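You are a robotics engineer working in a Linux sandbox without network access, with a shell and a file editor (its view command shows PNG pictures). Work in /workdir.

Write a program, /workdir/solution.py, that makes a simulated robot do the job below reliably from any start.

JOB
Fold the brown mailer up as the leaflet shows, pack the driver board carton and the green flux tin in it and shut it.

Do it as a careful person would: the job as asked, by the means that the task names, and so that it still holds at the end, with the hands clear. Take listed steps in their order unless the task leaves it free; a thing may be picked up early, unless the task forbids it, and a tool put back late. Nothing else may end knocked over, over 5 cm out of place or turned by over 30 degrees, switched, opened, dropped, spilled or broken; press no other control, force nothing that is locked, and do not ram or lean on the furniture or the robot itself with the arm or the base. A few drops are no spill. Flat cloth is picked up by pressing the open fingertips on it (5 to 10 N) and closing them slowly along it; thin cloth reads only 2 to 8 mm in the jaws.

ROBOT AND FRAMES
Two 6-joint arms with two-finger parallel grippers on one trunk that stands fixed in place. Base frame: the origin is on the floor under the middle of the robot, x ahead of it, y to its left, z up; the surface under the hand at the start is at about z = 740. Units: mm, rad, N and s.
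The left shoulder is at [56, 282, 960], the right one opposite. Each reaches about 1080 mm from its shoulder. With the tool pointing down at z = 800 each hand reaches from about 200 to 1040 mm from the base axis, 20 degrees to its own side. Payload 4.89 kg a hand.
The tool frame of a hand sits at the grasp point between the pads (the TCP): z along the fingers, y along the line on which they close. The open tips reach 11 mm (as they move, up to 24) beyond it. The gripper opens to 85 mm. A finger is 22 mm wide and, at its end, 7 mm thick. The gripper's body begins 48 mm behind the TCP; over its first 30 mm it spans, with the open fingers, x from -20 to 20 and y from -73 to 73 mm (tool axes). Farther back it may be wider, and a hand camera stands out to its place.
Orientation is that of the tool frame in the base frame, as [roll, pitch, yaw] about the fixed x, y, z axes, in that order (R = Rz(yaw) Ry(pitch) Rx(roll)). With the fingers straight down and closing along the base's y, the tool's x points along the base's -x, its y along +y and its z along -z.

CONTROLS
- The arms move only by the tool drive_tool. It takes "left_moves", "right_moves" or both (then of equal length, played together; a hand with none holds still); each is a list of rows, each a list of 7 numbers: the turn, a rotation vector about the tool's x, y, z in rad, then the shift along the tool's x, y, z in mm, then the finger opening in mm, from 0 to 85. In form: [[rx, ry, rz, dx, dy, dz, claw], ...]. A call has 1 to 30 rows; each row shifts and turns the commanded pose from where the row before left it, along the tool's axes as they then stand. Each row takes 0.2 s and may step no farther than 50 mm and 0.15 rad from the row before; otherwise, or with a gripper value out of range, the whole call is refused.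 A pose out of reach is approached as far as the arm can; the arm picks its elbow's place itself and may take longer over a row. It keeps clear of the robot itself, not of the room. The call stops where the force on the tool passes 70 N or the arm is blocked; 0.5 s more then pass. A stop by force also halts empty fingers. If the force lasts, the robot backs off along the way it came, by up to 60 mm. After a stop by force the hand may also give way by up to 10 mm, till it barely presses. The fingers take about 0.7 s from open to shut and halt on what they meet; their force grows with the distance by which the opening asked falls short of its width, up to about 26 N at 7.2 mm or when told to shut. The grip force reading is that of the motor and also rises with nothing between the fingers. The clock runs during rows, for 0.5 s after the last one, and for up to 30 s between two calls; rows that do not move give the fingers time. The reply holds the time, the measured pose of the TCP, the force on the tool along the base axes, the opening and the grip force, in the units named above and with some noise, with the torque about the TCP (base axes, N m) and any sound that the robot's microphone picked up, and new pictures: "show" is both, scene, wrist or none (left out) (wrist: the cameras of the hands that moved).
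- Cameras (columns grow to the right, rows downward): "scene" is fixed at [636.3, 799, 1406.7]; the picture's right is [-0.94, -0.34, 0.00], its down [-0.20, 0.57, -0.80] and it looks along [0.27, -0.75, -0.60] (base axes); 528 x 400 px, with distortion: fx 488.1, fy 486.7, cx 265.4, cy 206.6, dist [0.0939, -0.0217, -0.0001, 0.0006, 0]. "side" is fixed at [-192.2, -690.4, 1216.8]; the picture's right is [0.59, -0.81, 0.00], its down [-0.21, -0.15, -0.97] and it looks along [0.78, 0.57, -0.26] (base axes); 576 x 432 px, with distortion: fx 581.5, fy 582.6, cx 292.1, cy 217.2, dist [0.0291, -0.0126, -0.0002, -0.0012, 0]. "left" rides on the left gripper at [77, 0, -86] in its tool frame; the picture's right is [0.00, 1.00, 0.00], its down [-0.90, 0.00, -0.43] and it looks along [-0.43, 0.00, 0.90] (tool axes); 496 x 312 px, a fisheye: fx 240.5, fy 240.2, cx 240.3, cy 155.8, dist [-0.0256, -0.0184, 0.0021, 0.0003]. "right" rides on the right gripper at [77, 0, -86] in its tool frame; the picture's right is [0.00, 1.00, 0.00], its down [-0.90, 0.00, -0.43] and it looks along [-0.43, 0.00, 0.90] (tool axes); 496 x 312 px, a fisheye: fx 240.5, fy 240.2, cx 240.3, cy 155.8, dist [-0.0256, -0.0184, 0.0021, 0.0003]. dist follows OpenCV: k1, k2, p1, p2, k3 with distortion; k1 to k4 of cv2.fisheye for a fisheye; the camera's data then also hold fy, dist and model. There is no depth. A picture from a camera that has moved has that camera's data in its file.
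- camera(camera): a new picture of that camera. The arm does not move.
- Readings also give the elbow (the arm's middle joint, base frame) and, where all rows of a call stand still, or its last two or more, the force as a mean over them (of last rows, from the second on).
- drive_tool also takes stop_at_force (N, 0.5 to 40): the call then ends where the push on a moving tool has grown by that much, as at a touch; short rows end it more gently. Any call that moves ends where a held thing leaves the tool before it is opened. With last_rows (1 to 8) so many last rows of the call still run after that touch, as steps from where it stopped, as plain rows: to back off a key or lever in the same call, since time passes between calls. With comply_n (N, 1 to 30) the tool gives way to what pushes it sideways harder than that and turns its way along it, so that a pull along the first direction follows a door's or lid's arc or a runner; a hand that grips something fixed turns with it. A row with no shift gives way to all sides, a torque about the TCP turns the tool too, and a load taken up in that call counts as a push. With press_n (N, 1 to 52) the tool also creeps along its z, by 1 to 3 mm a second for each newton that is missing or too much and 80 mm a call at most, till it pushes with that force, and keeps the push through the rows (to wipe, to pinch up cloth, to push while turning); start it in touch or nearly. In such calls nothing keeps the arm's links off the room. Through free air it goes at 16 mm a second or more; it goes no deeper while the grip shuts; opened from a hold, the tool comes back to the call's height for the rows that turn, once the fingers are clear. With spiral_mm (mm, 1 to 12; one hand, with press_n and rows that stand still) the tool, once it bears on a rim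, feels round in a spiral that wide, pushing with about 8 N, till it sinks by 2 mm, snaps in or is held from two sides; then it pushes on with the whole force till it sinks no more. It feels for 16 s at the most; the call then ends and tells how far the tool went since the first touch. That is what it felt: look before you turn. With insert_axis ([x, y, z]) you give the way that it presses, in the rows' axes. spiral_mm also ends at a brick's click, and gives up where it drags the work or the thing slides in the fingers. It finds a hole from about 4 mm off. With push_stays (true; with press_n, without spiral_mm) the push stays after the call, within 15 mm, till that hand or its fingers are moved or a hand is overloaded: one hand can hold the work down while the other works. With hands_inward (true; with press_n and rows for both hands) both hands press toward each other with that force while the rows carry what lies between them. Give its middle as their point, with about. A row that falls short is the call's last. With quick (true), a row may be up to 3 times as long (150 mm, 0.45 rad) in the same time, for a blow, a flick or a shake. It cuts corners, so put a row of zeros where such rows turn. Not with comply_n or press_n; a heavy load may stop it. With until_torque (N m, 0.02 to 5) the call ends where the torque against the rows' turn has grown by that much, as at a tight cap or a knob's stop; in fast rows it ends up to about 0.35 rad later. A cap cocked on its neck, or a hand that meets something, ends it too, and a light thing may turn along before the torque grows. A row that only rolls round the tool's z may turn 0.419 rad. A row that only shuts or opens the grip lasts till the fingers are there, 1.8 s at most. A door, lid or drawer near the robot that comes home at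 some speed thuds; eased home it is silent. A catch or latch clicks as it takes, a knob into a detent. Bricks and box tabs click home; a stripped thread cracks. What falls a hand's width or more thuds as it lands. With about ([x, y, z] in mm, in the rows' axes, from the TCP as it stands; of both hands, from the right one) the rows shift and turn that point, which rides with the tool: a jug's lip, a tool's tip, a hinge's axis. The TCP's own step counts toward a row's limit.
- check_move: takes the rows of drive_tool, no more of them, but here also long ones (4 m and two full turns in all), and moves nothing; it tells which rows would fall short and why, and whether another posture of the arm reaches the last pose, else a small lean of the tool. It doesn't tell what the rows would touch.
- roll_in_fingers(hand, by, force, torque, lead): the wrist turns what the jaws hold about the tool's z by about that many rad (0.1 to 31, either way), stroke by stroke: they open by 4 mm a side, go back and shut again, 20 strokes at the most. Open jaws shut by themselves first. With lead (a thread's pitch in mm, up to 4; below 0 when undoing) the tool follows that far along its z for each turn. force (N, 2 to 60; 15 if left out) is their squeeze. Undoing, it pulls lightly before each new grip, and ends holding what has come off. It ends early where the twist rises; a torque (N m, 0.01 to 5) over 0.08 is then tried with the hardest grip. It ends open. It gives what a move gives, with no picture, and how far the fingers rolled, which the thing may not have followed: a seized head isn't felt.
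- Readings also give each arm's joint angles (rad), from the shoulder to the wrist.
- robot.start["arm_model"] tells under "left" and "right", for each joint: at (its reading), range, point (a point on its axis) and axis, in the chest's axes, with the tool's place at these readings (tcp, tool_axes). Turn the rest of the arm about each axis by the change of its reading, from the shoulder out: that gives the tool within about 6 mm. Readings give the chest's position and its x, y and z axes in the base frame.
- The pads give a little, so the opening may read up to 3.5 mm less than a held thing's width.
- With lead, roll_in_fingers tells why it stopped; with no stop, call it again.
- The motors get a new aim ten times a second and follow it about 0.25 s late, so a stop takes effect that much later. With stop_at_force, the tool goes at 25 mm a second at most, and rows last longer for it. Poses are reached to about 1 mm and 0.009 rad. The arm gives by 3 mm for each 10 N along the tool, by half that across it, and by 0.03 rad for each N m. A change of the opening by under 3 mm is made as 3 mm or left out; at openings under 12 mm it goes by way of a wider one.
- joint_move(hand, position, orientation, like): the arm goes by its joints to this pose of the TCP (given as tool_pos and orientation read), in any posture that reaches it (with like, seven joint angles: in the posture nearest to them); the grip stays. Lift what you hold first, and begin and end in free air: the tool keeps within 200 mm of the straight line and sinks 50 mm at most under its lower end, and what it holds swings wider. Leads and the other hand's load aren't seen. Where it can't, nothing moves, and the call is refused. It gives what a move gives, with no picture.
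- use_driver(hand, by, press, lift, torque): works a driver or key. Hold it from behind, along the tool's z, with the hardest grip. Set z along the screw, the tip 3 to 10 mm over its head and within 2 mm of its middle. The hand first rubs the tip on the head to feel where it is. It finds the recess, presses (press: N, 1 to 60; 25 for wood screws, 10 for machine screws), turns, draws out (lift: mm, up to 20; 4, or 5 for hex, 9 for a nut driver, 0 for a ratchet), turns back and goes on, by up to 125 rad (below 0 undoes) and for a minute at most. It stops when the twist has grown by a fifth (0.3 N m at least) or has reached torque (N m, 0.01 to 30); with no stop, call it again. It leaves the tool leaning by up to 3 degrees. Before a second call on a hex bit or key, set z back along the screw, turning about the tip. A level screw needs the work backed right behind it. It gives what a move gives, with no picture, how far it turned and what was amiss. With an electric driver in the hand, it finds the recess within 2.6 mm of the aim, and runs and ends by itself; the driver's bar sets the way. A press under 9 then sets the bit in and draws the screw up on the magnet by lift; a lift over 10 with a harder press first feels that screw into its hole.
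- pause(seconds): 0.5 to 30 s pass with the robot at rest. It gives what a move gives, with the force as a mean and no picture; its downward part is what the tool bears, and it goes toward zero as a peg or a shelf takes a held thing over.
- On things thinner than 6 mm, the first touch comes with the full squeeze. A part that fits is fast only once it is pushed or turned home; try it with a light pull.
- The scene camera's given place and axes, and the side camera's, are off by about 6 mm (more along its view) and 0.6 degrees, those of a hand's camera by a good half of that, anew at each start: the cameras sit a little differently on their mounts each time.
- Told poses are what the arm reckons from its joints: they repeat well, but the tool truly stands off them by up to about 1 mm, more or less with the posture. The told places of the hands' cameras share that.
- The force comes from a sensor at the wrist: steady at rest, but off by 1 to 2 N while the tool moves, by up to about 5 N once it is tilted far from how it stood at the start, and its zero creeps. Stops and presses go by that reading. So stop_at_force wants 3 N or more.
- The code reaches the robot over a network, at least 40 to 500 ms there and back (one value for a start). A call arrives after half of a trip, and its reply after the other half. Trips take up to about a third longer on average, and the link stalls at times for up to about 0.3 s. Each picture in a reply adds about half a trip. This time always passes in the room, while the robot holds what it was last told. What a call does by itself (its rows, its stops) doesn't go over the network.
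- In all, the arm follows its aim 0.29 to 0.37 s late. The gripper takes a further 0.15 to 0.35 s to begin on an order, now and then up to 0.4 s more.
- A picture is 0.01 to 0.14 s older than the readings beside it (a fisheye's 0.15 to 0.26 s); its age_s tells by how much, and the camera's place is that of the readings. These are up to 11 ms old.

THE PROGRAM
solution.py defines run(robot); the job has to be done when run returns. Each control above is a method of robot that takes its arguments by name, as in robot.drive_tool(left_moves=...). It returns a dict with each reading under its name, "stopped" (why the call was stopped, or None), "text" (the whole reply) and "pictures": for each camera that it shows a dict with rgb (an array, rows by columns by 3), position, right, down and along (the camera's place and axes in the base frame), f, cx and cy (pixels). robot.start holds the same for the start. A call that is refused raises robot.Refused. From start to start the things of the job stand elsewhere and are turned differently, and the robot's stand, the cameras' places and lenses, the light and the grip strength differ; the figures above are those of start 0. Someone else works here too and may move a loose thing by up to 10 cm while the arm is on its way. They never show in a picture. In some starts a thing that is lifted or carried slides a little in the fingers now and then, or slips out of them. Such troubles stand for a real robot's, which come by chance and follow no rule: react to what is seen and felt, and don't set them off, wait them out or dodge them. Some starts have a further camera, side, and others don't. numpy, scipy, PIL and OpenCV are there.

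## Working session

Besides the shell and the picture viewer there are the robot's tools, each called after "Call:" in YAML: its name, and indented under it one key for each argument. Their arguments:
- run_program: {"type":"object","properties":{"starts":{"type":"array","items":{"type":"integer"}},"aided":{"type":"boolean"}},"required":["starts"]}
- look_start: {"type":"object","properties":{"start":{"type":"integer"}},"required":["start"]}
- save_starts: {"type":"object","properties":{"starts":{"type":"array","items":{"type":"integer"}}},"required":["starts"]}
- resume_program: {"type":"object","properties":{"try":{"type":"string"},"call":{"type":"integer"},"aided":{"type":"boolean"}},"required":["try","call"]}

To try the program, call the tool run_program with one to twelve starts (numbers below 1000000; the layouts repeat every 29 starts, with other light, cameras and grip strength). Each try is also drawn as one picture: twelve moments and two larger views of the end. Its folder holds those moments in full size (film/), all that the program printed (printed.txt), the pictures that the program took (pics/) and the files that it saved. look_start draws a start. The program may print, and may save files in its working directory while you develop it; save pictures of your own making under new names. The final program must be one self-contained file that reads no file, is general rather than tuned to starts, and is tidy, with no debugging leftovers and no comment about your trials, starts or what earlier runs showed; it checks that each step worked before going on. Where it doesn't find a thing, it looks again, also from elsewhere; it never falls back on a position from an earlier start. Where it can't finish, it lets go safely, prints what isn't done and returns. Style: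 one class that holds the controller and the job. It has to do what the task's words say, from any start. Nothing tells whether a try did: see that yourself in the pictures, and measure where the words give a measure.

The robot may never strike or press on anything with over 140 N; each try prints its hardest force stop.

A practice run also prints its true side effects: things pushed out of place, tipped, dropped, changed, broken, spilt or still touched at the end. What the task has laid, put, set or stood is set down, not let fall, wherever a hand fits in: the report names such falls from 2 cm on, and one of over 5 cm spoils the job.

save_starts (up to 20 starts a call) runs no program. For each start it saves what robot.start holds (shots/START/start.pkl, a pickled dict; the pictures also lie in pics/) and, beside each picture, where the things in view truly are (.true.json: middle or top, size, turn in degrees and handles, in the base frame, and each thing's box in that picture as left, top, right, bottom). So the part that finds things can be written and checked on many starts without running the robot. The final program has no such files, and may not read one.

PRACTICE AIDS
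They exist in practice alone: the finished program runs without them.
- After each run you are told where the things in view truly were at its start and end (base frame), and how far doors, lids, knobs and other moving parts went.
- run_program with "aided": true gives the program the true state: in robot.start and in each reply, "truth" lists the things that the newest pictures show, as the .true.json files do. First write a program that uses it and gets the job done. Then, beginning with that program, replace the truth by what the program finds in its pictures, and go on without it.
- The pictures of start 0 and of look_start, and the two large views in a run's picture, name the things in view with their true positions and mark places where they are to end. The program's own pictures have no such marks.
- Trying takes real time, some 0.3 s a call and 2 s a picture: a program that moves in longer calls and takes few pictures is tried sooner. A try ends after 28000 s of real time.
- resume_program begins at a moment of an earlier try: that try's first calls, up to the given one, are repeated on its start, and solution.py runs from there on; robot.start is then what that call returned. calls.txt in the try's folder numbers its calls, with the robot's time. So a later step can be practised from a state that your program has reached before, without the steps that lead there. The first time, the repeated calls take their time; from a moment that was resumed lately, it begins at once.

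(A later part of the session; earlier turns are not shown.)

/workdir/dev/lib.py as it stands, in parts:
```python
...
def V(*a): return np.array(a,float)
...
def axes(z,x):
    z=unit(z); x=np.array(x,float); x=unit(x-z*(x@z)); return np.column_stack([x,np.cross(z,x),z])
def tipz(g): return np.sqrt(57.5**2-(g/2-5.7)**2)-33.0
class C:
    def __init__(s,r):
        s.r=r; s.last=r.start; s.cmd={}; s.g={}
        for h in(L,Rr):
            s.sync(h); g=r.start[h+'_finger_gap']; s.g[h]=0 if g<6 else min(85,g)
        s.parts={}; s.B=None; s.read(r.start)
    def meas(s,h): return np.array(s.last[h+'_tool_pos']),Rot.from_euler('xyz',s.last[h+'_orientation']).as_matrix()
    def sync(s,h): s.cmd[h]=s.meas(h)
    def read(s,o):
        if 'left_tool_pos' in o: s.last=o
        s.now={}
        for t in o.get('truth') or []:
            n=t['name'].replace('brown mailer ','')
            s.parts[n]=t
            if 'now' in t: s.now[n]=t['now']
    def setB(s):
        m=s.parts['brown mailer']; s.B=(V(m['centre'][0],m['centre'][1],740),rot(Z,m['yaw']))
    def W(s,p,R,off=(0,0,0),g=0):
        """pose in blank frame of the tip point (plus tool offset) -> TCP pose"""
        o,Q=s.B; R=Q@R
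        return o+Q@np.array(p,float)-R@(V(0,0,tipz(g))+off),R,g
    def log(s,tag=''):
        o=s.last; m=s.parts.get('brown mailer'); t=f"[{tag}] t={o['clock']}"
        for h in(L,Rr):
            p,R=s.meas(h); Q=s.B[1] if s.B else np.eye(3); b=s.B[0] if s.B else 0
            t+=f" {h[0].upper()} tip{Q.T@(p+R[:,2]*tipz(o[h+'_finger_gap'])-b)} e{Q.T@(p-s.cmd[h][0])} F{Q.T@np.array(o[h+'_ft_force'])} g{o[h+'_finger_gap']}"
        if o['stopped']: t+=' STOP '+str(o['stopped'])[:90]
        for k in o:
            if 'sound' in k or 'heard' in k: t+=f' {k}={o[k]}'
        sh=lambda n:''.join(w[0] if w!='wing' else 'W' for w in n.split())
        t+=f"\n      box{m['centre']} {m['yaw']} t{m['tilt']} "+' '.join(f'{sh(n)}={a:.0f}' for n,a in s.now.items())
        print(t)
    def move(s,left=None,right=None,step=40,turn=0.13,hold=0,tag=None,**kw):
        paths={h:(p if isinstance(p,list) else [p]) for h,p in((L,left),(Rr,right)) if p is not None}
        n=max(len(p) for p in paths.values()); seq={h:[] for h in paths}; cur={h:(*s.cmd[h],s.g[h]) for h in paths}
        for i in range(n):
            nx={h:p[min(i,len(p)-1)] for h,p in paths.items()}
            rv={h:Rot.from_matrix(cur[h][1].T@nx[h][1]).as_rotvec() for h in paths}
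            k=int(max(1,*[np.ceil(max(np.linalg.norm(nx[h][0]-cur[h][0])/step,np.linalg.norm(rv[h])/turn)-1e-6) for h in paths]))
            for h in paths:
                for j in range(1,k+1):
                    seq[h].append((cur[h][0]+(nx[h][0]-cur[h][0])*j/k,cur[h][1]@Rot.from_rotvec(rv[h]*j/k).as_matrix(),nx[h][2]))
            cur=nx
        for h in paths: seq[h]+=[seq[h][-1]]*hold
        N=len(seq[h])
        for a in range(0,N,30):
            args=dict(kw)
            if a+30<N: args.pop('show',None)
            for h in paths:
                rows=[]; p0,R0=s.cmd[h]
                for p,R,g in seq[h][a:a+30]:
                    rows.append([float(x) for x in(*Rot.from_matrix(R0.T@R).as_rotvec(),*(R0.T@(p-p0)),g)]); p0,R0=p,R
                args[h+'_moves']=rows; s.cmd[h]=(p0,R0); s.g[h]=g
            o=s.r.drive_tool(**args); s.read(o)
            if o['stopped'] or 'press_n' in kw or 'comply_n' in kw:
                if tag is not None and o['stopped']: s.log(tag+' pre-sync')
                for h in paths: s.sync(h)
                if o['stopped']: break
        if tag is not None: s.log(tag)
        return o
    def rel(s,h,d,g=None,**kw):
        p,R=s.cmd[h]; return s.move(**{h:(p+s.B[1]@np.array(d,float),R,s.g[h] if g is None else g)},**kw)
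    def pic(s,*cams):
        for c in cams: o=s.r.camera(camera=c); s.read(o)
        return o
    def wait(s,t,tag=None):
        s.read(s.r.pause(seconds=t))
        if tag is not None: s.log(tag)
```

```bash
cd /workdir; cat $(ls -d runs/*|tail -1)/printed.txt
```

```text
[above] t=3.3 L tip[ -40.4 -129.8  100.4] e[-0.4  0.2  0.4] F[ 0.3  0.6 -0.5] g0.0 R tip[ 49.7  18.9 100.7] e[-0.3 -1.   0.7] F[-1.4  0.4 -0.9] g0.0
      box[785.0, 204.0, 741.0] -89.0 t0 fw=0 row=-0 rbe=0 bw=-0 lfe=-0 rwt=0 rfe=-0 riw=0 rlW=0 low=-0 l=-0 lwt=0
[low] t=4.7 L tip[ -39.9 -135.2   15. ] e[ 0.1 -0.2 -0. ] F[ 0.2  0.8 -0.3] g0.0 R tip[49.3 19.6 20.5] e[-0.7 -0.3  0.5] F[-1.3  2.1 -1.3] g0.0
      box[785.0, 204.0, 741.0] -89.0 t0 fw=0 row=-0 rbe=0 bw=-0 lfe=-0 rwt=0 rfe=-0 riw=0 rlW=0 l=-0 low=-0 lwt=0
[touch R pre-sync] t=7.8 L tip[ -39.9 -135.3   15.2] e[ 0.1 -0.3  0.2] F[ 0.1  0.9 -0.3] g0.0 R tip[49.  19.9  4.1] e[-1.  -0.1  9.1] F[-2.7  0.7 -0.2] g0.0 STOP stopped in row 12 (right hand): the force on the tool changed by as much as was asked; the
      box[785.0, 204.0, 741.0] -89.0 t0 row=0 fw=0 rbe=0 bw=0 lfe=-0 rwt=-0 rfe=0 riw=-0 rlW=0 l=-0 low=0 lwt=-0
[touch R] t=7.8 L tip[ -39.9 -135.3   15.2] e[ 0.1 -0.3  0.2] F[ 0.1  0.9 -0.3] g0.0 R tip[49.  19.9  4.1] e[0. 0. 0.] F[-2.7  0.7 -0.2] g0.0 STOP stopped in row 12 (right hand): the force on the tool changed by as much as was asked; the
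      box[785.0, 204.0, 741.0] -89.0 t0 row=0 fw=0 rbe=0 bw=0 lfe=-0 rwt=-0 rfe=0 riw=-0 rlW=0 l=-0 low=0 lwt=-0
clock: 7.8
left_tool_pos: [649.0, 241.5, 779.4]
left_orientation: [-3.141, 0.002, -3.124]
left_ft_force: [0.9, -0.1, -0.3]
left_moment: [0.02, 0.12, 0.0]
left_finger_gap: 0.0
left_grasp_force: 16.0
left_joint angles: [0.075, 0.593, 0.0, 1.813, 2.409, 1.571, 0.093]
left_elbow: [296.9, 395.2, 1312.0]
right_tool_pos: [809.2, 145.6, 766.0]
right_orientation: [2.698, -0.012, -2.824]
right_ft_force: [0.7, 2.7, -0.2]
right_moment: [-0.24, 0.08, 0.07]
right_finger_gap: 0.0
right_grasp_force: 17.5
right_joint angles: [0.391, 1.367, 0.0, 0.367, 1.758, 1.127, 0.08]
right_elbow: [442.0, -255.0, 1046.0]
right joints allow a turn about the tool's z of: [2.967, -3.142]
chest position: [0.2, -0.0, 959.9]
chest axes: [[1.0, 0.0, 0.0], [0.0, 1.0, 0.0], [0.0, 0.0, 1.0]]
stopped in row 12 (right hand): the force on the tool changed by as much as was asked; the commanded pose now lies on the row's line, as far along as the tool got
[same] t=9.2 L tip[ -39.9 -135.3   15.2] e[ 0.1 -0.3  0.2] F[-0.1  0.7  0. ] g0.0 R tip[49.  19.9  4.1] e[0. 0. 0.] F[-2.2  0.2 -0.4] g0.0
      box[785.0, 204.0, 741.0] -89.0 t0 row=0 fw=0 rbe=0 bw=0 lfe=-0 rwt=-0 rfe=0 riw=-0 rlW=0 l=-0 low=0 lwt=-0
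[press] t=10.7 L tip[ -39.9 -135.4   15.3] e[ 0.1 -0.4  0.3] F[0.3 0.6 0. ] g0.0 R tip[49.3 19.9  3.2] e[ 0.4 -0.   3.1] F[-1.4 -1.3  4.9] g0.0
      box[785.0, 204.0, 741.0] -89.0 t0 row=0 fw=0 rbe=0 bw=0 lfe=-0 rwt=-0 rfe=0 riw=-0 rlW=0 l=-0 low=0 lwt=-0
[touch L pre-sync] t=13.5 L tip[ -39.5 -135.1   -0.3] e[ 0.5 -0.1  9.7] F[0.  0.4 0.4] g0.0 R tip[49.3 19.9  3.7] e[0.3 0.1 3.6] F[-2.5  0.6  0.6] g0.0 STOP stopped in row 11 (left hand): the force on the tool changed by as much as was asked; the 
      box[785.0, 204.0, 741.0] -89.0 t0 fw=0 row=0 rbe=0 bw=0 lfe=-0 rwt=-0 rfe=0 riw=-0 rlW=0 l=-0 low=0 lwt=-0
[touch L] t=13.5 L tip[ -39.5 -135.1   -0.3] e[0. 0. 0.] F[0.  0.4 0.4] g0.0 R tip[49.3 19.9  3.7] e[0.3 0.1 3.6] F[-2.5  0.6  0.6] g0.0 STOP stopped in row 11 (left hand): the force on the tool changed by as much as was asked; the 
      box[785.0, 204.0, 741.0] -89.0 t0 fw=0 row=0 rbe=0 bw=0 lfe=-0 rwt=-0 rfe=0 riw=-0 rlW=0 l=-0 low=0 lwt=-0
[same] t=14.9 L tip[ -39.5 -135.1   -0.3] e[0. 0. 0.] F[0.  0.2 0.1] g0.0 R tip[49.3 19.9  3.7] e[0.3 0.1 3.6] F[-2.7  0.3  0.7] g0.0
      box[785.0, 204.0, 741.0] -89.0 t0 fw=0 row=0 rbe=0 bw=0 lfe=-0 rwt=-0 rfe=0 riw=-0 rlW=0 l=-0 low=0 lwt=-0
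[0.7] t=16.4 L tip[ -40.7 -134.8    0.9] e[-0.8  0.2  0.2] F[0.2 0.1 0.1] g0.0 R tip[49.3 19.9  3.7] e[0.3 0.1 3.6] F[-2.5  0.1  0.5] g0.0
      box[785.0, 204.0, 741.0] -89.0 t0 fw=0 row=0 rbe=0 bw=0 lfe=-0 rwt=-0 rfe=0 riw=-0 rlW=0 l=-0 low=0 lwt=-0
[] t=16.4 L tip[ -40.7 -134.8    0.9] e[-0.8  0.2  0.2] F[0.2 0.1 0.1] g0.0 R tip[49.3 19.9  3.7] e[0.3 0.1 3.6] F[-2.5  0.1  0.5] g0.0
      box[785.0, 204.0, 741.0] -89.0 t0 fw=0 row=0 rbe=0 bw=0 lfe=-0 rwt=-0 rfe=0 riw=-0 rlW=0 l=-0 low=0 lwt=-0
[edge] t=21.5 L tip[ -40.4 -115.1    0.7] e[-0.4 -0.1 -0. ] F[ 0.3 -1.   0.2] g0.0 R tip[49.4 20.1  3.7] e[0.4 0.2 3.6] F[-1.9  1.2  0.3] g0.0
      box[794.0, 204.0, 742.0] -92.0 t0 fw=-0 row=0 rbe=0 bw=0 lfe=0 rwt=-0 rfe=0 riw=-0 low=0 rlW=0 l=0 lwt=-0
[same] t=22.9 L tip[ -40.3 -115.2    0.7] e[-0.3 -0.2 -0. ] F[ 0.5  0.1 -0.1] g0.0 R tip[49.4 20.   3.7] e[0.4 0.2 3.6] F[-1.8  1.1  0.5] g0.0
      box[794.0, 204.0, 742.0] -92.0 t0 fw=-0 row=0 rbe=0 bw=0 lfe=0 rwt=-0 rfe=0 riw=-0 low=0 rlW=0 l=0 lwt=-0
[arc0] t=24.6 L tip[ -40.3 -125.3    0.7] e[-0.3 -0.3 -0. ] F[ 0.3  0.3 -0.2] g0.0 R tip[49.4 20.   3.7] e[0.4 0.2 3.6] F[-2.   1.   0.6] g0.0
      box[794.0, 204.0, 741.0] -92.0 t0 fw=-0 row=0 rbe=0 bw=0 lfe=0 rwt=-0 rfe=0 riw=-0 rlW=0 low=0 l=-0 lwt=-0
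[arc5] t=25.8 L tip[ -40.3 -125.4    5.6] e[-0.3 -0.6 -0.1] F[ 0.   0.6 -0.4] g0.0 R tip[49.4 20.   3.7] e[0.4 0.2 3.6] F[-1.7  0.8  0.6] g0.0
      box[794.0, 204.0, 741.0] -92.0 t0 fw=-0 row=0 rbe=0 bw=0 lfe=0 rwt=-0 rfe=0 riw=-0 rlW=0 l=-0 low=0 lwt=-0
[arc10] t=27.1 L tip[ -40.5 -124.3   10.4] e[-0.5 -0.2 -0. ] F[ 0.1  0.3 -0.7] g0.0 R tip[49.4 20.   3.7] e[0.4 0.2 3.6] F[-2.   0.6  0.2] g0.0
      box[794.0, 204.0, 741.0] -92.0 t0 fw=-0 row=0 rbe=0 bw=0 lfe=0 rwt=-0 rfe=0 riw=-0 rlW=0 low=0 l=-0 lwt=-0
[] t=27.1 L tip[ -40.5 -124.3   10.4] e[-0.5 -0.2 -0. ] F[ 0.1  0.3 -0.7] g0.0 R tip[49.4 20.   3.7] e[0.4 0.2 3.6] F[-2.   0.6  0.2] g0.0
      box[794.0, 204.0, 741.0] -92.0 t0 fw=-0 row=0 rbe=0 bw=0 lfe=0 rwt=-0 rfe=0 riw=-0 rlW=0 low=0 l=-0 lwt=-0
[arc20] t=28.9 L tip[ -39.5 -122.    19. ] e[ 0.5 -0.5 -0.4] F[ 0.2  0.4 -1. ] g0.0 R tip[49.4 20.   3.7] e[0.4 0.2 3.6] F[-1.7  0.7  0.4] g0.0
      box[794.0, 204.0, 741.0] -92.0 t0 row=0 fw=-0 rbe=0 bw=0 rwt=-0 lfe=0 rfe=0 riw=-0 rlW=0 l=-0 low=0 lwt=-0
[arc30] t=30.4 L tip[ -40.1 -117.9   27. ] e[-0.2 -0.6 -0.2] F[ 0.1  0.1 -0.8] g0.0 R tip[49.4 20.   3.7] e[0.4 0.2 3.6] F[-2.   0.9  0.3] g0.0
      box[794.0, 204.0, 741.0] -92.0 t0 row=0 fw=0 rbe=0 bw=0 rwt=-0 lfe=0 rfe=0 riw=-0 rlW=0 low=0 l=-0 lwt=-0
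[arc45] t=32.2 L tip[ -40.4 -109.1   36.7] e[-0.4 -1.   0.1] F[0.4 0.4 0. ] g0.0 R tip[49.4 20.   3.7] e[0.4 0.2 3.6] F[-1.8  0.5  0.3] g0.0
      box[794.0, 204.0, 741.0] -92.0 t0 row=0 fw=0 rbe=0 bw=0 rwt=-0 lfe=0 rfe=0 riw=-0 low=0 rlW=0 l=-0 lwt=-0
[] t=32.2 L tip[ -40.4 -109.1   36.7] e[-0.4 -1.   0.1] F[0.4 0.4 0. ] g0.0 R tip[49.4 20.   3.7] e[0.4 0.2 3.6] F[-1.8  0.5  0.3] g0.0
      box[794.0, 204.0, 741.0] -92.0 t0 row=0 fw=0 rbe=0 bw=0 rwt=-0 lfe=0 rfe=0 riw=-0 low=0 rlW=0 l=-0 lwt=-0
[arc60] t=34.3 L tip[-39.9 -96.6  42.8] e[ 0.1 -0.4  0.1] F[ 0.5  0.1 -0.7] g0.0 R tip[49.4 19.9  3.7] e[0.4 0.1 3.6] F[-2.1  0.7  0.4] g0.0
      box[794.0, 204.0, 741.0] -92.0 t0 row=0 fw=0 rbe=0 bw=0 rwt=-0 lfe=0 rfe=0 riw=-0 low=0 rlW=0 l=-0 lwt=-0
[arc75] t=36.2 L tip[-40.2 -82.8  44.8] e[-0.3 -0.4 -0.6] F[ 0.   0.3 -0.5] g0.0 R tip[49.4 19.9  3.7] e[0.4 0.1 3.6] F[-1.9  0.4  0. ] g0.0
      box[794.0, 204.0, 741.0] -92.0 t0 row=0 fw=0 rbe=0 bw=0 rwt=-0 lfe=0 rfe=0 riw=-0 low=0 rlW=0 l=-0 lwt=-0
[arc90] t=38.0 L tip[-40.5 -67.8  44.3] e[-0.5 -0.3 -0.4] F[ 0.1  0.3 -0.3] g0.0 R tip[49.4 19.9  3.7] e[0.4 0.1 3.6] F[-1.9  0.4  0.4] g0.0
      box[794.0, 204.0, 741.0] -92.0 t0 row=0 fw=0 rbe=0 bw=0 rwt=-0 lfe=0 rfe=0 riw=-0 low=0 lwt=-0 rlW=0 l=-0
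[] t=38.0 L tip[-40.5 -67.8  44.3] e[-0.5 -0.3 -0.4] F[ 0.1  0.3 -0.3] g0.0 R tip[49.4 19.9  3.7] e[0.4 0.1 3.6] F[-1.9  0.4  0.4] g0.0
      box[794.0, 204.0, 741.0] -92.0 t0 row=0 fw=0 rbe=0 bw=0 rwt=-0 lfe=0 rfe=0 riw=-0 low=0 lwt=-0 rlW=0 l=-0
[back] t=41.1 L tip[ -40.5 -117.4   44.5] e[-0.6  0.1 -0.2] F[ 0.   0.4 -0.3] g0.0 R tip[49.4 19.9  3.7] e[0.4 0.1 3.6] F[-2.2  0.6  0.2] g0.0
      box[794.0, 204.0, 741.0] -92.0 t0 row=0 fw=0 rbe=0 bw=0 rwt=-0 lfe=0 rfe=0 riw=-0 rlW=0 l=-0 low=0 lbe=0
[wait] t=44.8 L tip[ -40.4 -117.4   44.5] e[-0.5  0.1 -0.2] F[ 0.1  0.3 -0.4] g0.0 R tip[49.4 19.9  3.7] e[0.4 0.1 3.6] F[-1.8  0.6  0.2] g0.0
      box[794.0, 204.0, 741.0] -92.0 t0 row=0 fw=0 rbe=0 bw=0 rwt=-0 lfe=0 rfe=0 riw=-0 rlW=0 l=-0 low=0 lbe=0
[] t=44.8 L tip[ -40.4 -117.4   44.5] e[-0.5  0.1 -0.2] F[ 0.1  0.3 -0.4] g0.0 R tip[49.4 19.9  3.7] e[0.4 0.1 3.6] F[-1.8  0.6  0.2] g0.0
      box[794.0, 204.0, 741.0] -92.0 t0 row=0 fw=0 rbe=0 bw=0 rwt=-0 lfe=0 rfe=0 riw=-0 rlW=0 l=-0 low=0 lbe=0
```

```bash
cd /workdir; python3 - <<'E'
s=open('dev/lib.py').read()
a=s.index("    def log(s"); b=s.index("    def move(s")
s=s[:a]+'''    def out(s,*a):
        with open('log.txt','a') as f: print(*a,file=f)
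    def log(s,tag='',hands=(L,Rr)):
        o=s.last; m=s.parts.get('brown mailer'); t=f"[{tag}] {o['clock']:.0f}s"
        f=lambda v,k=1:'('+' '.join(f'{x:.{k}f}' for x in v)+')'
        for h in(L,Rr):
            p,R=s.meas(h); Q=s.B[1] if s.B else np.eye(3); b=s.B[0] if s.B else 0
            t+=' '+h[0].upper()
            if h in hands: t+=f(Q.T@(p+R[:,2]*tipz(o[h+'_finger_gap'])-b))+f"g{o[h+'_finger_gap']:.0f}"
            if h in hands and np.linalg.norm(p-s.cmd[h][0])>2: t+='e'+f(Q.T@(p-s.cmd[h][0]),0)
            t+='F'+f(Q.T@np.array(o[h+'_ft_force']),1 if h in hands else 0)
        if o['stopped']: t+=' STOP '+str(o['stopped'])[11:80]
        for k in o:
            if 'sound' in k or 'heard' in k: t+=f' {k}={o[k]}'
        sh=lambda n:''.join(w[0] if w!='wing' else 'W' for w in n.split())
        if m:
            d=s.B[1].T@(V(*m['centre'])-s.B[0]); dy=(m['yaw']-np.degrees(np.arctan2(s.B[1][1,0],s.B[1][0,0]))+180)%360-180
            t+=f" |box{f(d,0)}{dy:.0f}"+(f" t{m['tilt']}" if m['tilt'] else '')+' '+' '.join(f'{sh(n)}={a:.0f}' for n,a in sorted(s.now.items()) if abs(a)>0.5)
        s.out(t)
'''+s[b:]
s=s.replace("                if tag is not None and o['stopped']: s.log(tag+' pre-sync')\n","")
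s=s.replace("if tag is not None: s.log(tag)\n        return o","if tag is not None: s.log(tag,paths)\n        return o")
open('dev/lib.py','w').write(s)
E
cat > dev/e1.py <<'E'
def run(robot):
    c=C(robot); c.setB()
    RH=axes(V(-0.45,-0.15,-1),V(0.3,-1,0))
    LH=axes(V(0,0,-1),V(0,-1,0))
    c.move(left=[c.W([-40,-135,100],LH),c.W([-40,-135,15],LH)],right=[c.W([50,20,100],RH),c.W([50,20,8],RH)],tag='low')
    o=c.rel(Rr,[0,0,0],hold=3,press_n=25,push_stays=True,tag='press'); c.out(o['text'].split('chest axes')[1])
    c.move(left=c.W([-40,-130,0.7],LH),tag='0.7')
    c.pic('left')
    c.rel(L,[0,10,0],step=1,stop_at_force=4,tag='edge')
    r=57
    for a in (0,5,10,20,30,45,60,75,90):
        c.move(left=c.W([-40,-56.5-r*np.cos(np.radians(a)),max(0.7,0.7+(r-a*.15)*np.sin(np.radians(a)))],LH,off=V(-11,0,0)),step=3,tag=f'arc{a}')
        if a in(45,): c.pic('left')
    c.rel(L,[0,-50,0],step=10,tag='back')
    c.wait(2,'wait')
E
cat > go.sh <<'E'
cat dev/lib.py "$@" > solution.py; python3 -m py_compile solution.py; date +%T
E
cat > lg.sh <<'E'
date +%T; d=$(ls -d runs/*|tail -1); echo $d; cat $d/log.txt
E
sh go.sh dev/e1.py
```

```text
10:09:22
```

Call:
run_program:
  starts: [3]
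  aided: true

```text
start 3: the program ran to its end; ended at 30 s after 17 calls; force stops 0; side effects: mailer is still touched; picture: runs/005_start3/film.png
truly, at the start (base frame, mm): brown mailer middle [785.0, 204.0, 741.0], turned -89.0 degrees; driver board carton middle [734.0, -98.0, 748.0], turned -85.0 degrees; brown mailer inside top [789.0, 204.0, 743.0], turned -89.0 degrees; green flux tin middle [921.0, -22.0, 748.0], turned -5.0 degrees; duster middle [749.0, -226.0, 757.0], its own corners [[815.0, -136.0, 741.0], [849.0, -231.0, 746.0], [680.0, -238.0, 749.0], [695.0, -149.0, 741.0]], 25% lying open; brown mailer left front ear middle [699.0, 318.0, 741.0], turned to -0.0 degrees (shut 90.0, open 0.0); brown mailer front wall middle [699.0, 204.0, 741.0], turned to 0.0 degrees (shut 90.0, open 0.0); brown mailer left outer wall middle [783.0, 327.0, 741.0], turned to -0.0 degrees (shut 90.0, open 0.0); brown mailer left wall top middle [783.0, 359.0, 741.0], turned to 0.0 degrees (shut 90.0, open 0.0); brown mailer left inner wall middle [783.0, 391.0, 741.0], turned to 0.0 degrees (shut 90.0, open 0.0); brown mailer right inner wall middle [787.0, 18.0, 741.0], turned to 0.0 degrees (shut 90.0, open 0.0); brown mailer right front ear middle [702.0, 89.0, 741.0], turned to -0.0 degrees (shut 90.0, open 0.0); brown mailer right wall top middle [786.0, 50.0, 741.0], turned to 0.0 degrees (shut 90.0, open 0.0); green wax stick middle [940.0, -190.0, 775.0], turned -90.0 degrees; brown mailer left back ear middle [868.0, 320.0, 741.0], turned to 0.0 degrees (shut 90.0, open 0.0); blue polishing block middle [940.0, -260.0, 766.0], turned -90.0 degrees
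truly, at the end (base frame, mm): brown mailer middle [786.0, 209.0, 741.0], turned -90.0 degrees; driver board carton middle [734.0, -98.0, 748.0], turned -85.0 degrees; brown mailer inside top [790.0, 209.0, 743.0], turned -90.0 degrees; green flux tin middle [921.0, -22.0, 748.0], turned -5.0 degrees; brown mailer right outer wall middle [787.0, 87.0, 741.0], turned to 0.0 degrees (shut 90.0, open 0.0); brown mailer front wall middle [701.0, 209.0, 742.0], turned to 0.0 degrees (shut 90.0, open 0.0); brown mailer right back ear middle [871.0, 95.0, 742.0], turned to 0.0 degrees (shut 90.0, open 0.0); brown mailer back wall middle [872.0, 210.0, 741.0], turned to 0.0 degrees (shut 90.0, open 0.0); brown mailer right wall top middle [787.0, 54.0, 742.0], turned to -0.0 degrees (shut 90.0, open 0.0); brown mailer left front ear middle [702.0, 324.0, 742.0], turned to -0.0 degrees (shut 90.0, open 0.0); brown mailer right front ear middle [703.0, 94.0, 742.0], turned to 0.0 degrees (shut 90.0, open 0.0); brown mailer right inner wall middle [787.0, 23.0, 742.0], turned to -0.0 degrees (shut 90.0, open 0.0); brown mailer right lid wing middle [957.0, 106.0, 741.0], turned to 0.0 degrees (shut 90.0, open 0.0); brown mailer lid middle [956.0, 210.0, 742.0], turned to -0.0 degrees (shut 90.0, open 0.0); brown mailer left outer wall middle [786.0, 332.0, 742.0], turned to 0.2 degrees (shut 90.0, open 0.0); brown mailer left wall top middle [786.0, 364.0, 742.0], turned to -0.0 degrees (shut 90.0, open 0.0)
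truly, parts that move: brown mailer left front ear turns from 90 (shut) to 0 (open) degrees: -0 at the start, -0 to -0 on the way, -0 at the end; brown mailer front wall turns from 90 (shut) to 0 (open) degrees: 0 at the start, 0 to 0 on the way, 0 at the end; brown mailer left outer wall turns from 90 (shut) to 0 (open) degrees: -0 at the start, -0 to 0.2 on the way, 0.2 at the end; brown mailer left wall top turns from 90 (shut) to 0 (open) degrees: 0 at the start, 0 to 0 on the way, -0 at the end; brown mailer left inner wall turns from 90 (shut) to 0 (open) degrees: 0 at the start, 0 to 0 on the way, 0 at the end; brown mailer right inner wall turns from 90 (shut) to 0 (open) degrees: 0 at the start, 0 to 0 on the way, -0 at the end; brown mailer right front ear turns from 90 (shut) to 0 (open) degrees: -0 at the start, -0 to -0 on the way, 0 at the end; brown mailer right wall top turns from 90 (shut) to 0 (open) degrees: 0 at the start, 0 to 0 on the way, -0 at the end
```

```bash
cd /workdir; sh lg.sh
```

```text
10:11:31
runs/005_start3
[low] 4s L(-40.3 -135.4 15.1)g0F(0.3 0.7 0.1) R(49.1 19.6 9.1)g0F(-1.3 1.0 -1.0) |box(0 0 1)0 
[press] 6s LF(0 0 0) R(43.7 19.9 2.8)g0F(6.4 -0.5 20.8) |box(-3 1 1)0 
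: [[1.0, 0.0, 0.0006], [0.0, 1.0, 0.0003], [-0.0006, -0.0003, 1.0]]
[0.7] 7s L(-39.8 -130.5 1.8)g0F(0.5 0.3 -0.3) RF(6 -0 23) |box(-4 1 1)0 
[edge] 10s L(-39.6 -124.4 1.1)g0F(-0.3 0.6 -0.5) RF(5 1 25) STOP row 10 (left hand): the force on the tool changed by as much as was a |box(-5 1 1)-1 
[arc0] 11s L(-40.7 -124.1 1.6)g0F(0.2 0.6 0.0) RF(5 0 24) |box(-5 1 1)-1 
[arc5] 12s L(-40.1 -124.0 6.3)g0F(-0.4 0.5 -0.2) RF(4 1 24) |box(-5 1 1)-1 
[arc10] 14s L(-40.4 -123.3 11.4)g0F(0.3 -0.0 -0.5) RF(4 1 24) |box(-5 1 1)-1 
[arc20] 15s L(-40.8 -121.1 20.2)g0F(0.5 0.4 -0.1) RF(4 1 24) |box(-5 1 1)-1 
[arc30] 18s L(-40.1 -115.8 27.3)g0F(0.1 0.5 -0.3) RF(4 1 24) |box(-5 1 1)-1 
[arc45] 20s L(-40.7 -107.4 37.0)g0F(0.1 0.5 -0.5) RF(4 1 24) |box(-5 1 1)-1 
[arc60] 22s L(-40.5 -95.4 42.8)g0F(0.1 0.2 0.1) RF(4 1 24) |box(-5 1 1)-1 
[arc75] 24s L(-40.8 -81.5 45.2)g0F(0.0 0.2 -0.6) RF(4 1 24) |box(-5 1 1)-1 
[arc90] 25s L(-40.6 -66.8 45.0)g0F(0.2 0.2 0.1) RF(4 1 24) |box(-5 1 1)-1 
[back] 27s L(-40.3 -116.9 44.6)g0F(0.3 0.5 -0.6) RF(4 1 24) |box(-5 1 1)-1 
[wait] 30s L(-40.7 -116.9 44.8)g0F(0.5 0.5 -0.3) R(41.7 20.6 2.2)g0e(-2 1 -1)F(3.4 1.1 24.5) |box(-5 1 1)-1 
```

```bash
cd /workdir; cat >> dev/lib.py <<'E'
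    def press(s,h,n=25,tag='press'):
        R=s.cmd[h][1]
        return s.rel(h,[0,0,0],hold=2,press_n=n,push_stays=True,insert_axis=[float(x) for x in R.T@-Z],tag=tag)
def cs(a): return np.cos(np.radians(a)),np.sin(np.radians(a))
E
cat > dev/e1.py <<'E'
def run(robot):
    c=C(robot); c.setB()
    RH=axes(V(-0.45,-0.15,-1),V(0.3,-1,0))
    LH=axes(V(0,0,-1),V(0,-1,0))
    c.move(left=[c.W([-40,-135,100],LH),c.W([-40,-135,10],LH)],right=[c.W([50,25,100],RH),c.W([50,25,7],RH)],tag='low')
    c.press(Rr)
    P=lambda a,r,dz=0.3: c.W([-40,-56.5-r*cs(a)[0],dz+r*cs(a)[1]],LH,off=V(-11,0,0))
    c.pic('left')
    c.move(left=P(0,63),step=5,tag='0.7')
    c.move(left=P(0,54),step=2,tag='edge')
    c.move(left=P(0,54),hold=1,tag='same')
    c.move(left=P(5,54),step=2,tag='5')
    c.move(left=[P(10,54),P(15,54)],step=3,tag='15')
    c.move(left=[P(20,54),P(25,53),P(30,52),P(35,51),P(40,50),P(45,48)],step=10,tag='45')
    c.move(left=[P(a,45) for a in (55,65,75,90)],step=10,tag='90')
    c.pic('left')
    c.move(left=[P(a,45) for a in (80,70,60,50,40)],step=10,tag='rel')
    c.move(left=[P(a,45) for a in (60,80,100,120)],step=10,tag='120')
    c.move(left=[P(a,45) for a in (100,80,60,40)],step=10,tag='rel')
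    c.move(left=[P(a,45) for a in (60,80,100,120,135,150)],step=10,tag='150')
    c.move(left=[P(a,45) for a in (135,120,100,80,60,40)],step=10,tag='rel')
    c.wait(5,'wait')
    c.move(left=[P(a,45) for a in (60,80,100,120,135,150,165)],step=10,tag='165')
    c.wait(3,'hold')
    c.move(left=[P(a,45) for a in (150,135,120,100,80,60,40)],step=10,tag='rel')
    c.wait(5,'wait')
E
sh go.sh dev/e1.py
```

```text
10:12:02
```

Call:
run_program:
  starts: [3]
  aided: true

```text
start 3: the program ran to its end; ended at 54 s after 21 calls; force stops 0; side effects: mailer is still touched; picture: runs/006_start3/film.png
truly, at the start (base frame, mm): brown mailer middle [785.0, 204.0, 741.0], turned -89.0 degrees; driver board carton middle [734.0, -98.0, 748.0], turned -85.0 degrees; brown mailer inside top [789.0, 204.0, 743.0], turned -89.0 degrees; green flux tin middle [921.0, -22.0, 748.0], turned -5.0 degrees; duster middle [749.0, -226.0, 757.0], its own corners [[815.0, -136.0, 741.0], [849.0, -231.0, 746.0], [680.0, -238.0, 749.0], [695.0, -149.0, 741.0]], 25% lying open; brown mailer left front ear middle [699.0, 318.0, 741.0], turned to -0.0 degrees (shut 90.0, open 0.0); brown mailer front wall middle [699.0, 204.0, 741.0], turned to 0.0 degrees (shut 90.0, open 0.0); brown mailer left outer wall middle [783.0, 327.0, 741.0], turned to -0.0 degrees (shut 90.0, open 0.0); brown mailer left wall top middle [783.0, 359.0, 741.0], turned to 0.0 degrees (shut 90.0, open 0.0); brown mailer left inner wall middle [783.0, 391.0, 741.0], turned to 0.0 degrees (shut 90.0, open 0.0); brown mailer right inner wall middle [787.0, 18.0, 741.0], turned to 0.0 degrees (shut 90.0, open 0.0); brown mailer right front ear middle [702.0, 89.0, 741.0], turned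 to -0.0 degrees (shut 90.0, open 0.0); brown mailer right wall top middle [786.0, 50.0, 741.0], turned to 0.0 degrees (shut 90.0, open 0.0); green wax stick middle [940.0, -190.0, 775.0], turned -90.0 degrees; brown mailer left back ear middle [868.0, 320.0, 741.0], turned to 0.0 degrees (shut 90.0, open 0.0); blue polishing block middle [940.0, -260.0, 766.0], turned -90.0 degrees
truly, at the end (base frame, mm): brown mailer middle [787.0, 205.0, 741.0], turned -90.0 degrees; driver board carton middle [734.0, -98.0, 748.0], turned -85.0 degrees; brown mailer inside top [791.0, 205.0, 743.0], turned -90.0 degrees; green flux tin middle [921.0, -22.0, 748.0], turned -5.0 degrees; brown mailer front wall middle [702.0, 205.0, 742.0], turned to 0.0 degrees (shut 90.0, open 0.0); brown mailer right outer wall middle [788.0, 83.0, 742.0], turned to 0.0 degrees (shut 90.0, open 0.0); brown mailer right back ear middle [872.0, 91.0, 742.0], turned to 0.0 degrees (shut 90.0, open 0.0); brown mailer back wall middle [873.0, 206.0, 741.0], turned to 0.0 degrees (shut 90.0, open 0.0); brown mailer left front ear middle [703.0, 320.0, 742.0], turned to -0.0 degrees (shut 90.0, open 0.0); brown mailer right wall top middle [788.0, 50.0, 742.0], turned to -0.0 degrees (shut 90.0, open 0.0); brown mailer right front ear middle [703.0, 90.0, 742.0], turned to 0.0 degrees (shut 90.0, open 0.0); brown mailer right inner wall middle [788.0, 19.0, 742.0], turned to -0.0 degrees (shut 90.0, open 0.0); brown mailer left outer wall middle [787.0, 328.0, 742.0], turned to 0.1 degrees (shut 90.0, open 0.0); brown mailer right lid wing middle [958.0, 103.0, 741.0], turned to 0.0 degrees (shut 90.0, open 0.0); brown mailer lid middle [957.0, 206.0, 742.0], turned to -0.0 degrees (shut 90.0,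 open 0.0); brown mailer left wall top middle [787.0, 360.0, 742.0], turned to -0.0 degrees (shut 90.0, open 0.0)
truly, parts that move: brown mailer left front ear turns from 90 (shut) to 0 (open) degrees: -0 at the start, -0 to -0 on the way, -0 at the end; brown mailer front wall turns from 90 (shut) to 0 (open) degrees: 0 at the start, 0 to 0 on the way, 0 at the end; brown mailer left outer wall turns from 90 (shut) to 0 (open) degrees: -0 at the start, -0 to 0.1 on the way, 0.1 at the end; brown mailer left wall top turns from 90 (shut) to 0 (open) degrees: 0 at the start, 0 to 0 on the way, -0 at the end; brown mailer left inner wall turns from 90 (shut) to 0 (open) degrees: 0 at the start, 0 to 0 on the way, 0 at the end; brown mailer right inner wall turns from 90 (shut) to 0 (open) degrees: 0 at the start, 0 to 0 on the way, -0 at the end; brown mailer right front ear turns from 90 (shut) to 0 (open) degrees: -0 at the start, -0 to -0 on the way, 0 at the end; brown mailer right wall top turns from 90 (shut) to 0 (open) degrees: 0 at the start, 0 to 0 on the way, -0 at the end
```

```bash
cd /workdir; sh lg.sh
```

```text
10:14:39
runs/006_start3
[low] 4s L(-40.3 -134.7 10.1)g0F(0.2 0.5 0.0) R(49.2 24.5 7.6)g0F(-1.2 1.4 -0.7) |box(0 0 1)0 
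[press] 5s LF(0 0 0) R(49.0 25.1 2.8)g0F(1.5 -4.2 18.1) |box(-1 0 1)0 
[0.7] 7s L(-40.2 -131.2 1.4)g0F(0.1 -0.0 -0.2) RF(1 -6 25) |box(-1 0 1)0 
[edge] 9s L(-39.4 -123.3 1.4)g0e(1 -2 1)F(-0.4 -3.9 -0.2) RF(2 -4 25) |box(-1 2 1)-1 
[same] 10s L(-39.3 -123.1 1.5)g0e(1 -1 1)F(-0.4 -3.2 0.0) RF(1 -4 25) |box(-1 2 1)-1 
[5] 12s L(-39.7 -122.3 6.1)g0F(0.0 0.2 -0.7) RF(1 -3 26) |box(-1 2 1)-1 
[15] 14s L(-40.2 -119.7 15.1)g0F(0.3 -0.0 -0.6) RF(1 -3 25) |box(-1 2 1)-1 
[45] 17s L(-40.2 -101.7 34.7)g0F(0.4 -0.2 -0.4) RF(1 -3 25) |box(-1 2 1)-1 
[90] 18s L(-40.1 -67.4 45.9)g0F(0.0 0.1 -0.2) RF(1 -3 26) |box(-1 2 1)-1 
[rel] 21s L(-40.2 -101.8 29.5)g0F(-0.1 0.5 -0.1) RF(1 -2 25) |box(-1 2 1)-1 
[120] 23s L(-40.2 -44.9 40.2)g0F(0.3 0.3 -0.2) RF(0 -2 25) |box(-1 2 1)-1 
[rel] 26s L(-40.1 -101.3 30.0)g0F(0.3 0.3 0.3) RF(1 -2 25) |box(-1 2 1)-1 
[150] 29s L(-40.3 -28.8 23.2)g0F(0.2 -0.1 -0.5) RF(0 -2 26) |box(-1 2 1)-1 
[rel] 32s L(-40.0 -101.7 30.6)g0F(0.3 0.4 0.0) RF(0 -2 25) |box(-1 2 1)-1 
[wait] 38s L(-40.0 -101.8 30.2)g0F(0.2 0.4 -0.2) R(48.9 26.8 2.4)g0F(0.1 -2.0 25.3) |box(-1 2 1)-1 
[165] 41s L(-39.8 -24.0 12.7)g0F(-0.3 -0.1 -0.3) RF(0 -2 25) |box(-1 2 1)-1 
[hold] 45s L(-39.7 -23.9 12.5)g0F(-0.3 0.1 -0.4) R(48.9 26.9 2.4)g0F(0.1 -1.9 25.2) |box(-1 2 1)-1 
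[rel] 49s L(-40.0 -101.4 30.0)g0F(0.1 0.8 -0.2) RF(-0 -2 25) |box(-1 2 1)-1 
[wait] 54s L(-40.0 -102.0 30.4)g0F(0.0 0.3 -0.4) R(48.8 27.2 2.4)g0e(-0 2 -0)F(0.1 -1.5 25.3) |box(-1 2 1)-1 
```

```bash
cd /workdir; cat > dev/e1.py <<'E'
def run(robot):
    c=C(robot); c.setB()
    RH=axes(V(-0.45,-0.15,-1),V(0.3,-1,0))
    LH=axes(V(0,0,-1),V(0,-1,0))
    c.move(left=[c.W([-10,-135,100],LH),c.W([-10,-135,10],LH)],right=[c.W([20,35,100],RH),c.W([20,35,7],RH)],tag='low')
    c.press(Rr,40)
    X0=-40
    P=lambda a,r,dz=-0.7: c.W([X0,-56.5-r*cs(a)[0],dz+r*cs(a)[1]],LH,off=V(-11,0,0))
    c.pic('left')
    for r in (53,51,49,46):
        c.move(left=[P(10,66),P(0,64)],step=10,tag='out')
        c.move(left=P(0,r),step=3,tag='edge')
        c.move(left=P(2,r),step=1,tag='2')
        c.move(left=P(5,r),step=1,tag='5')
        c.move(left=[P(10,r),P(15,r)],step=3,tag='15')
        if c.now['front wall']>5: break
    else:
        c.pic('left'); return
    c.move(left=[P(20,r),P(25,r),P(30,r),P(35,r-1),P(40,r-2),P(45,r-3)],step=10,tag='45')
    c.move(left=[P(a,45) for a in (55,65,75,90)],step=10,tag='90')
    c.move(left=[P(a,45) for a in (80,70,60,50,40)],step=10,tag='rel')
    if c.now['front wall']<20: return
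    c.move(left=[P(a,45) for a in (60,80,100,120)],step=10,tag='120')
    c.move(left=[P(a,45) for a in (100,80,60,40)],step=10,tag='rel')
    c.move(left=[P(a,45) for a in (60,80,100,120,135,150)],step=10,tag='150')
    c.move(left=[P(a,45) for a in (135,120,100,80,60,40)],step=10,tag='rel')
    c.wait(3,'wait')
    c.move(left=[P(a,45) for a in (60,80,100,120,135,150,165)],step=10,tag='165')
    c.wait(2,'hold')
    c.move(left=[P(a,45) for a in (150,135,120,100,80,60,40)],step=10,tag='rel')
    c.wait(3,'wait')
E
sh go.sh dev/e1.py
```

```text
10:15:07
```

Call:
run_program:
  starts: [3]
  aided: true

```text
start 3: the program ran to its end; ended at 37 s after 24 calls; force stops 0; side effects: none; picture: runs/007_start3/film.png
truly, at the start (base frame, mm): brown mailer middle [785.0, 204.0, 741.0], turned -89.0 degrees; driver board carton middle [734.0, -98.0, 748.0], turned -85.0 degrees; brown mailer inside top [789.0, 204.0, 743.0], turned -89.0 degrees; green flux tin middle [921.0, -22.0, 748.0], turned -5.0 degrees; duster middle [749.0, -226.0, 757.0], its own corners [[815.0, -136.0, 741.0], [849.0, -231.0, 746.0], [680.0, -238.0, 749.0], [695.0, -149.0, 741.0]], 25% lying open; brown mailer left front ear middle [699.0, 318.0, 741.0], turned to -0.0 degrees (shut 90.0, open 0.0); brown mailer front wall middle [699.0, 204.0, 741.0], turned to 0.0 degrees (shut 90.0, open 0.0); brown mailer left outer wall middle [783.0, 327.0, 741.0], turned to -0.0 degrees (shut 90.0, open 0.0); brown mailer left wall top middle [783.0, 359.0, 741.0], turned to 0.0 degrees (shut 90.0, open 0.0); brown mailer left inner wall middle [783.0, 391.0, 741.0], turned to 0.0 degrees (shut 90.0, open 0.0); brown mailer right inner wall middle [787.0, 18.0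, 741.0], turned to 0.0 degrees (shut 90.0, open 0.0); brown mailer right front ear middle [702.0, 89.0, 741.0], turned to -0.0 degrees (shut 90.0, open 0.0); brown mailer right wall top middle [786.0, 50.0, 741.0], turned to 0.0 degrees (shut 90.0, open 0.0); green wax stick middle [940.0, -190.0, 775.0], turned -90.0 degrees; brown mailer left back ear middle [868.0, 320.0, 741.0], turned to 0.0 degrees (shut 90.0, open 0.0); blue polishing block middle [940.0, -260.0, 766.0], turned -90.0 degrees
truly, at the end (base frame, mm): brown mailer middle [785.0, 204.0, 741.0], turned -89.0 degrees; driver board carton middle [734.0, -98.0, 748.0], turned -85.0 degrees; brown mailer inside top [789.0, 204.0, 743.0], turned -89.0 degrees; green flux tin middle [921.0, -22.0, 748.0], turned -5.0 degrees; brown mailer right outer wall middle [786.0, 82.0, 741.0], turned to -0.0 degrees (shut 90.0, open 0.0); brown mailer back wall middle [870.0, 205.0, 741.0], turned to -0.0 degrees (shut 90.0, open 0.0); brown mailer right back ear middle [870.0, 90.0, 741.0], turned to 0.0 degrees (shut 90.0, open 0.0); brown mailer front wall middle [699.0, 204.0, 741.0], turned to 0.0 degrees (shut 90.0, open 0.0); brown mailer right wall top middle [786.0, 50.0, 741.0], turned to 0.0 degrees (shut 90.0, open 0.0); brown mailer left front ear middle [699.0, 318.0, 741.0], turned to -0.0 degrees (shut 90.0, open 0.0); brown mailer right front ear middle [702.0, 89.0, 741.0], turned to -0.0 degrees (shut 90.0, open 0.0); brown mailer right inner wall middle [787.0, 18.0, 741.0], turned to 0.0 degrees (shut 90.0, open 0.0); brown mailer lid middle [954.0, 206.0, 741.0], turned to -0.0 degrees (shut 90.0, open 0.0); brown mailer right lid wing middle [956.0, 103.0, 741.0], turned to 0.0 degrees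 (shut 90.0, open 0.0); brown mailer left outer wall middle [783.0, 327.0, 741.0], turned to -0.0 degrees (shut 90.0, open 0.0); brown mailer left back ear middle [868.0, 320.0, 741.0], turned to 0.0 degrees (shut 90.0, open 0.0)
truly, parts that move: brown mailer left front ear turns from 90 (shut) to 0 (open) degrees: -0 at the start, -0 to -0 on the way, -0 at the end; brown mailer front wall turns from 90 (shut) to 0 (open) degrees: 0 at the start, 0 to 0 on the way, 0 at the end; brown mailer left outer wall turns from 90 (shut) to 0 (open) degrees: -0 at the start, -0 to -0 on the way, -0 at the end; brown mailer left wall top turns from 90 (shut) to 0 (open) degrees: 0 at the start, 0 to 0 on the way, 0 at the end; brown mailer left inner wall turns from 90 (shut) to 0 (open) degrees: 0 at the start, 0 to 0 on the way, 0 at the end; brown mailer right inner wall turns from 90 (shut) to 0 (open) degrees: 0 at the start, 0 to 0 on the way, 0 at the end; brown mailer right front ear turns from 90 (shut) to 0 (open) degrees: -0 at the start, -0 to -0 on the way, -0 at the end; brown mailer right wall top turns from 90 (shut) to 0 (open) degrees: 0 at the start, 0 to 0 on the way, 0 at the end
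```

```bash
cd /workdir; sh lg.sh
```

```text
10:16:28
runs/007_start3
[low] 4s L(-10.0 -135.0 100.1)g0e(0 0 90)F(0.2 -0.0 -0.2) R(39.9 19.9 106.1)g0e(19 -15 99)F(-1.6 0.9 -0.7) |box(0 0 1)0 
[press] 5s LF(0 -0 -0) R(40.7 20.4 88.2)g0F(-1.2 1.3 -0.6) |box(0 0 1)0 
[out] 7s L(-40.3 -131.4 90.2)g0e(-0 0 91)F(0.3 0.4 -0.2) RF(-2 1 -1) |box(0 0 1)0 
[edge] 9s L(-40.2 -120.9 89.9)g0e(-0 -0 91)F(0.3 0.2 0.1) RF(-2 1 -1) |box(0 0 1)0 
[2] 10s L(-40.1 -120.8 92.1)g0e(-0 -0 91)F(0.2 0.2 -0.5) RF(-2 1 -1) |box(0 0 1)0 
[5] 12s L(-39.5 -120.1 94.8)g0e(1 0 91)F(0.1 0.4 -0.3) RF(-2 1 -1) |box(0 0 1)0 
[15] 13s L(-40.2 -118.6 103.9)g0e(-0 0 91)F(0.2 0.4 0.1) RF(-1 1 -1) |box(0 0 1)0 
[out] 15s L(-39.8 -131.5 89.8)g0e(0 0 90)F(0.4 0.5 -0.2) RF(-2 1 -1) |box(0 0 1)0 
[edge] 17s L(-40.1 -118.3 90.3)g0e(0 0 91)F(-0.1 0.1 -0.1) RF(-1 1 -1) |box(0 0 1)0 
[2] 18s L(-40.4 -118.5 91.8)g0e(-0 0 91)F(0.5 0.3 -0.4) RF(-1 1 -1) |box(0 0 1)0 
[5] 20s L(-40.1 -118.6 94.9)g0e(0 -0 91)F(0.1 0.3 -0.5) RF(-1 1 -1) |box(0 0 1)0 
[15] 21s L(-39.9 -116.4 103.5)g0e(0 0 91)F(0.0 0.4 -0.4) RF(-1 1 -1) |box(0 0 1)0 
[out] 23s L(-39.9 -131.8 89.9)g0e(0 -0 91)F(0.2 0.6 -0.2) RF(-1 1 -1) |box(0 0 1)0 
[edge] 25s L(-39.8 -116.5 90.5)g0e(0 0 91)F(0.2 -0.3 -0.6) RF(-1 1 -1) |box(0 0 1)0 
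[2] 26s L(-39.7 -116.6 91.6)g0e(0 -0 91)F(0.3 0.4 -0.6) RF(-1 1 -1) |box(0 0 1)0 
[5] 27s L(-40.6 -116.3 94.4)g0e(-1 0 91)F(0.3 0.2 -0.5) RF(-1 1 -1) |box(0 0 1)0 
[15] 29s L(-39.7 -114.2 103.2)g0e(0 1 91)F(0.5 0.5 -0.7) RF(-1 1 -1) |box(0 0 1)0 
[out] 31s L(-40.0 -131.2 90.5)g0e(0 0 91)F(-0.4 0.3 -0.2) RF(-2 1 -1) |box(0 0 1)0 
[edge] 33s L(-40.2 -113.0 90.6)g0e(-0 1 91)F(0.0 0.3 -0.4) RF(-2 1 -1) |box(0 0 1)0 
[2] 34s L(-40.3 -113.1 92.3)g0e(-0 0 91)F(0.0 0.0 -0.7) RF(-2 1 -1) |box(0 0 1)0 
[5] 35s L(-40.3 -112.9 94.4)g0e(-0 1 91)F(0.3 0.2 -0.9) RF(-2 1 -1) |box(0 0 1)0 
[15] 37s L(-39.8 -112.0 102.8)g0e(0 0 92)F(0.2 0.6 -0.6) RF(-2 1 -1) |box(0 0 1)0 
```

```bash
cd /workdir; python3 - <<'E'
s=open('dev/lib.py').read()
s=s.replace("""            o=s.r.drive_tool(**args); s.read(o)
""","""            o=s.r.drive_tool(**args); s.read(o)
            note=o['text'].split(']]')[-1].strip()
            if note and 'as much as was asked' not in note: s.out('   NOTE',note[:400])
            if not o['stopped'] and 'press_n' not in kw and any(np.linalg.norm(s.meas(h)[0]-s.cmd[h][0])>20 for h in paths):
                s.log('FAR '+str(tag)); raise Far
""")
s=s.replace("class C:","class Far(Exception): pass\nclass C:")
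open('dev/lib.py','w').write(s)
s=open('dev/e1.py').read()
s=s.replace("c.W([20,35,100],RH),c.W([20,35,7],RH)","c.W([50,25,100],RH),c.W([50,25,7],RH)").replace("X0=-40","X0=-20").replace('[-10,-135','[-20,-135')
open('dev/e1.py','w').write(s)
E
sh go.sh dev/e1.py
```

```text
10:16:49
```

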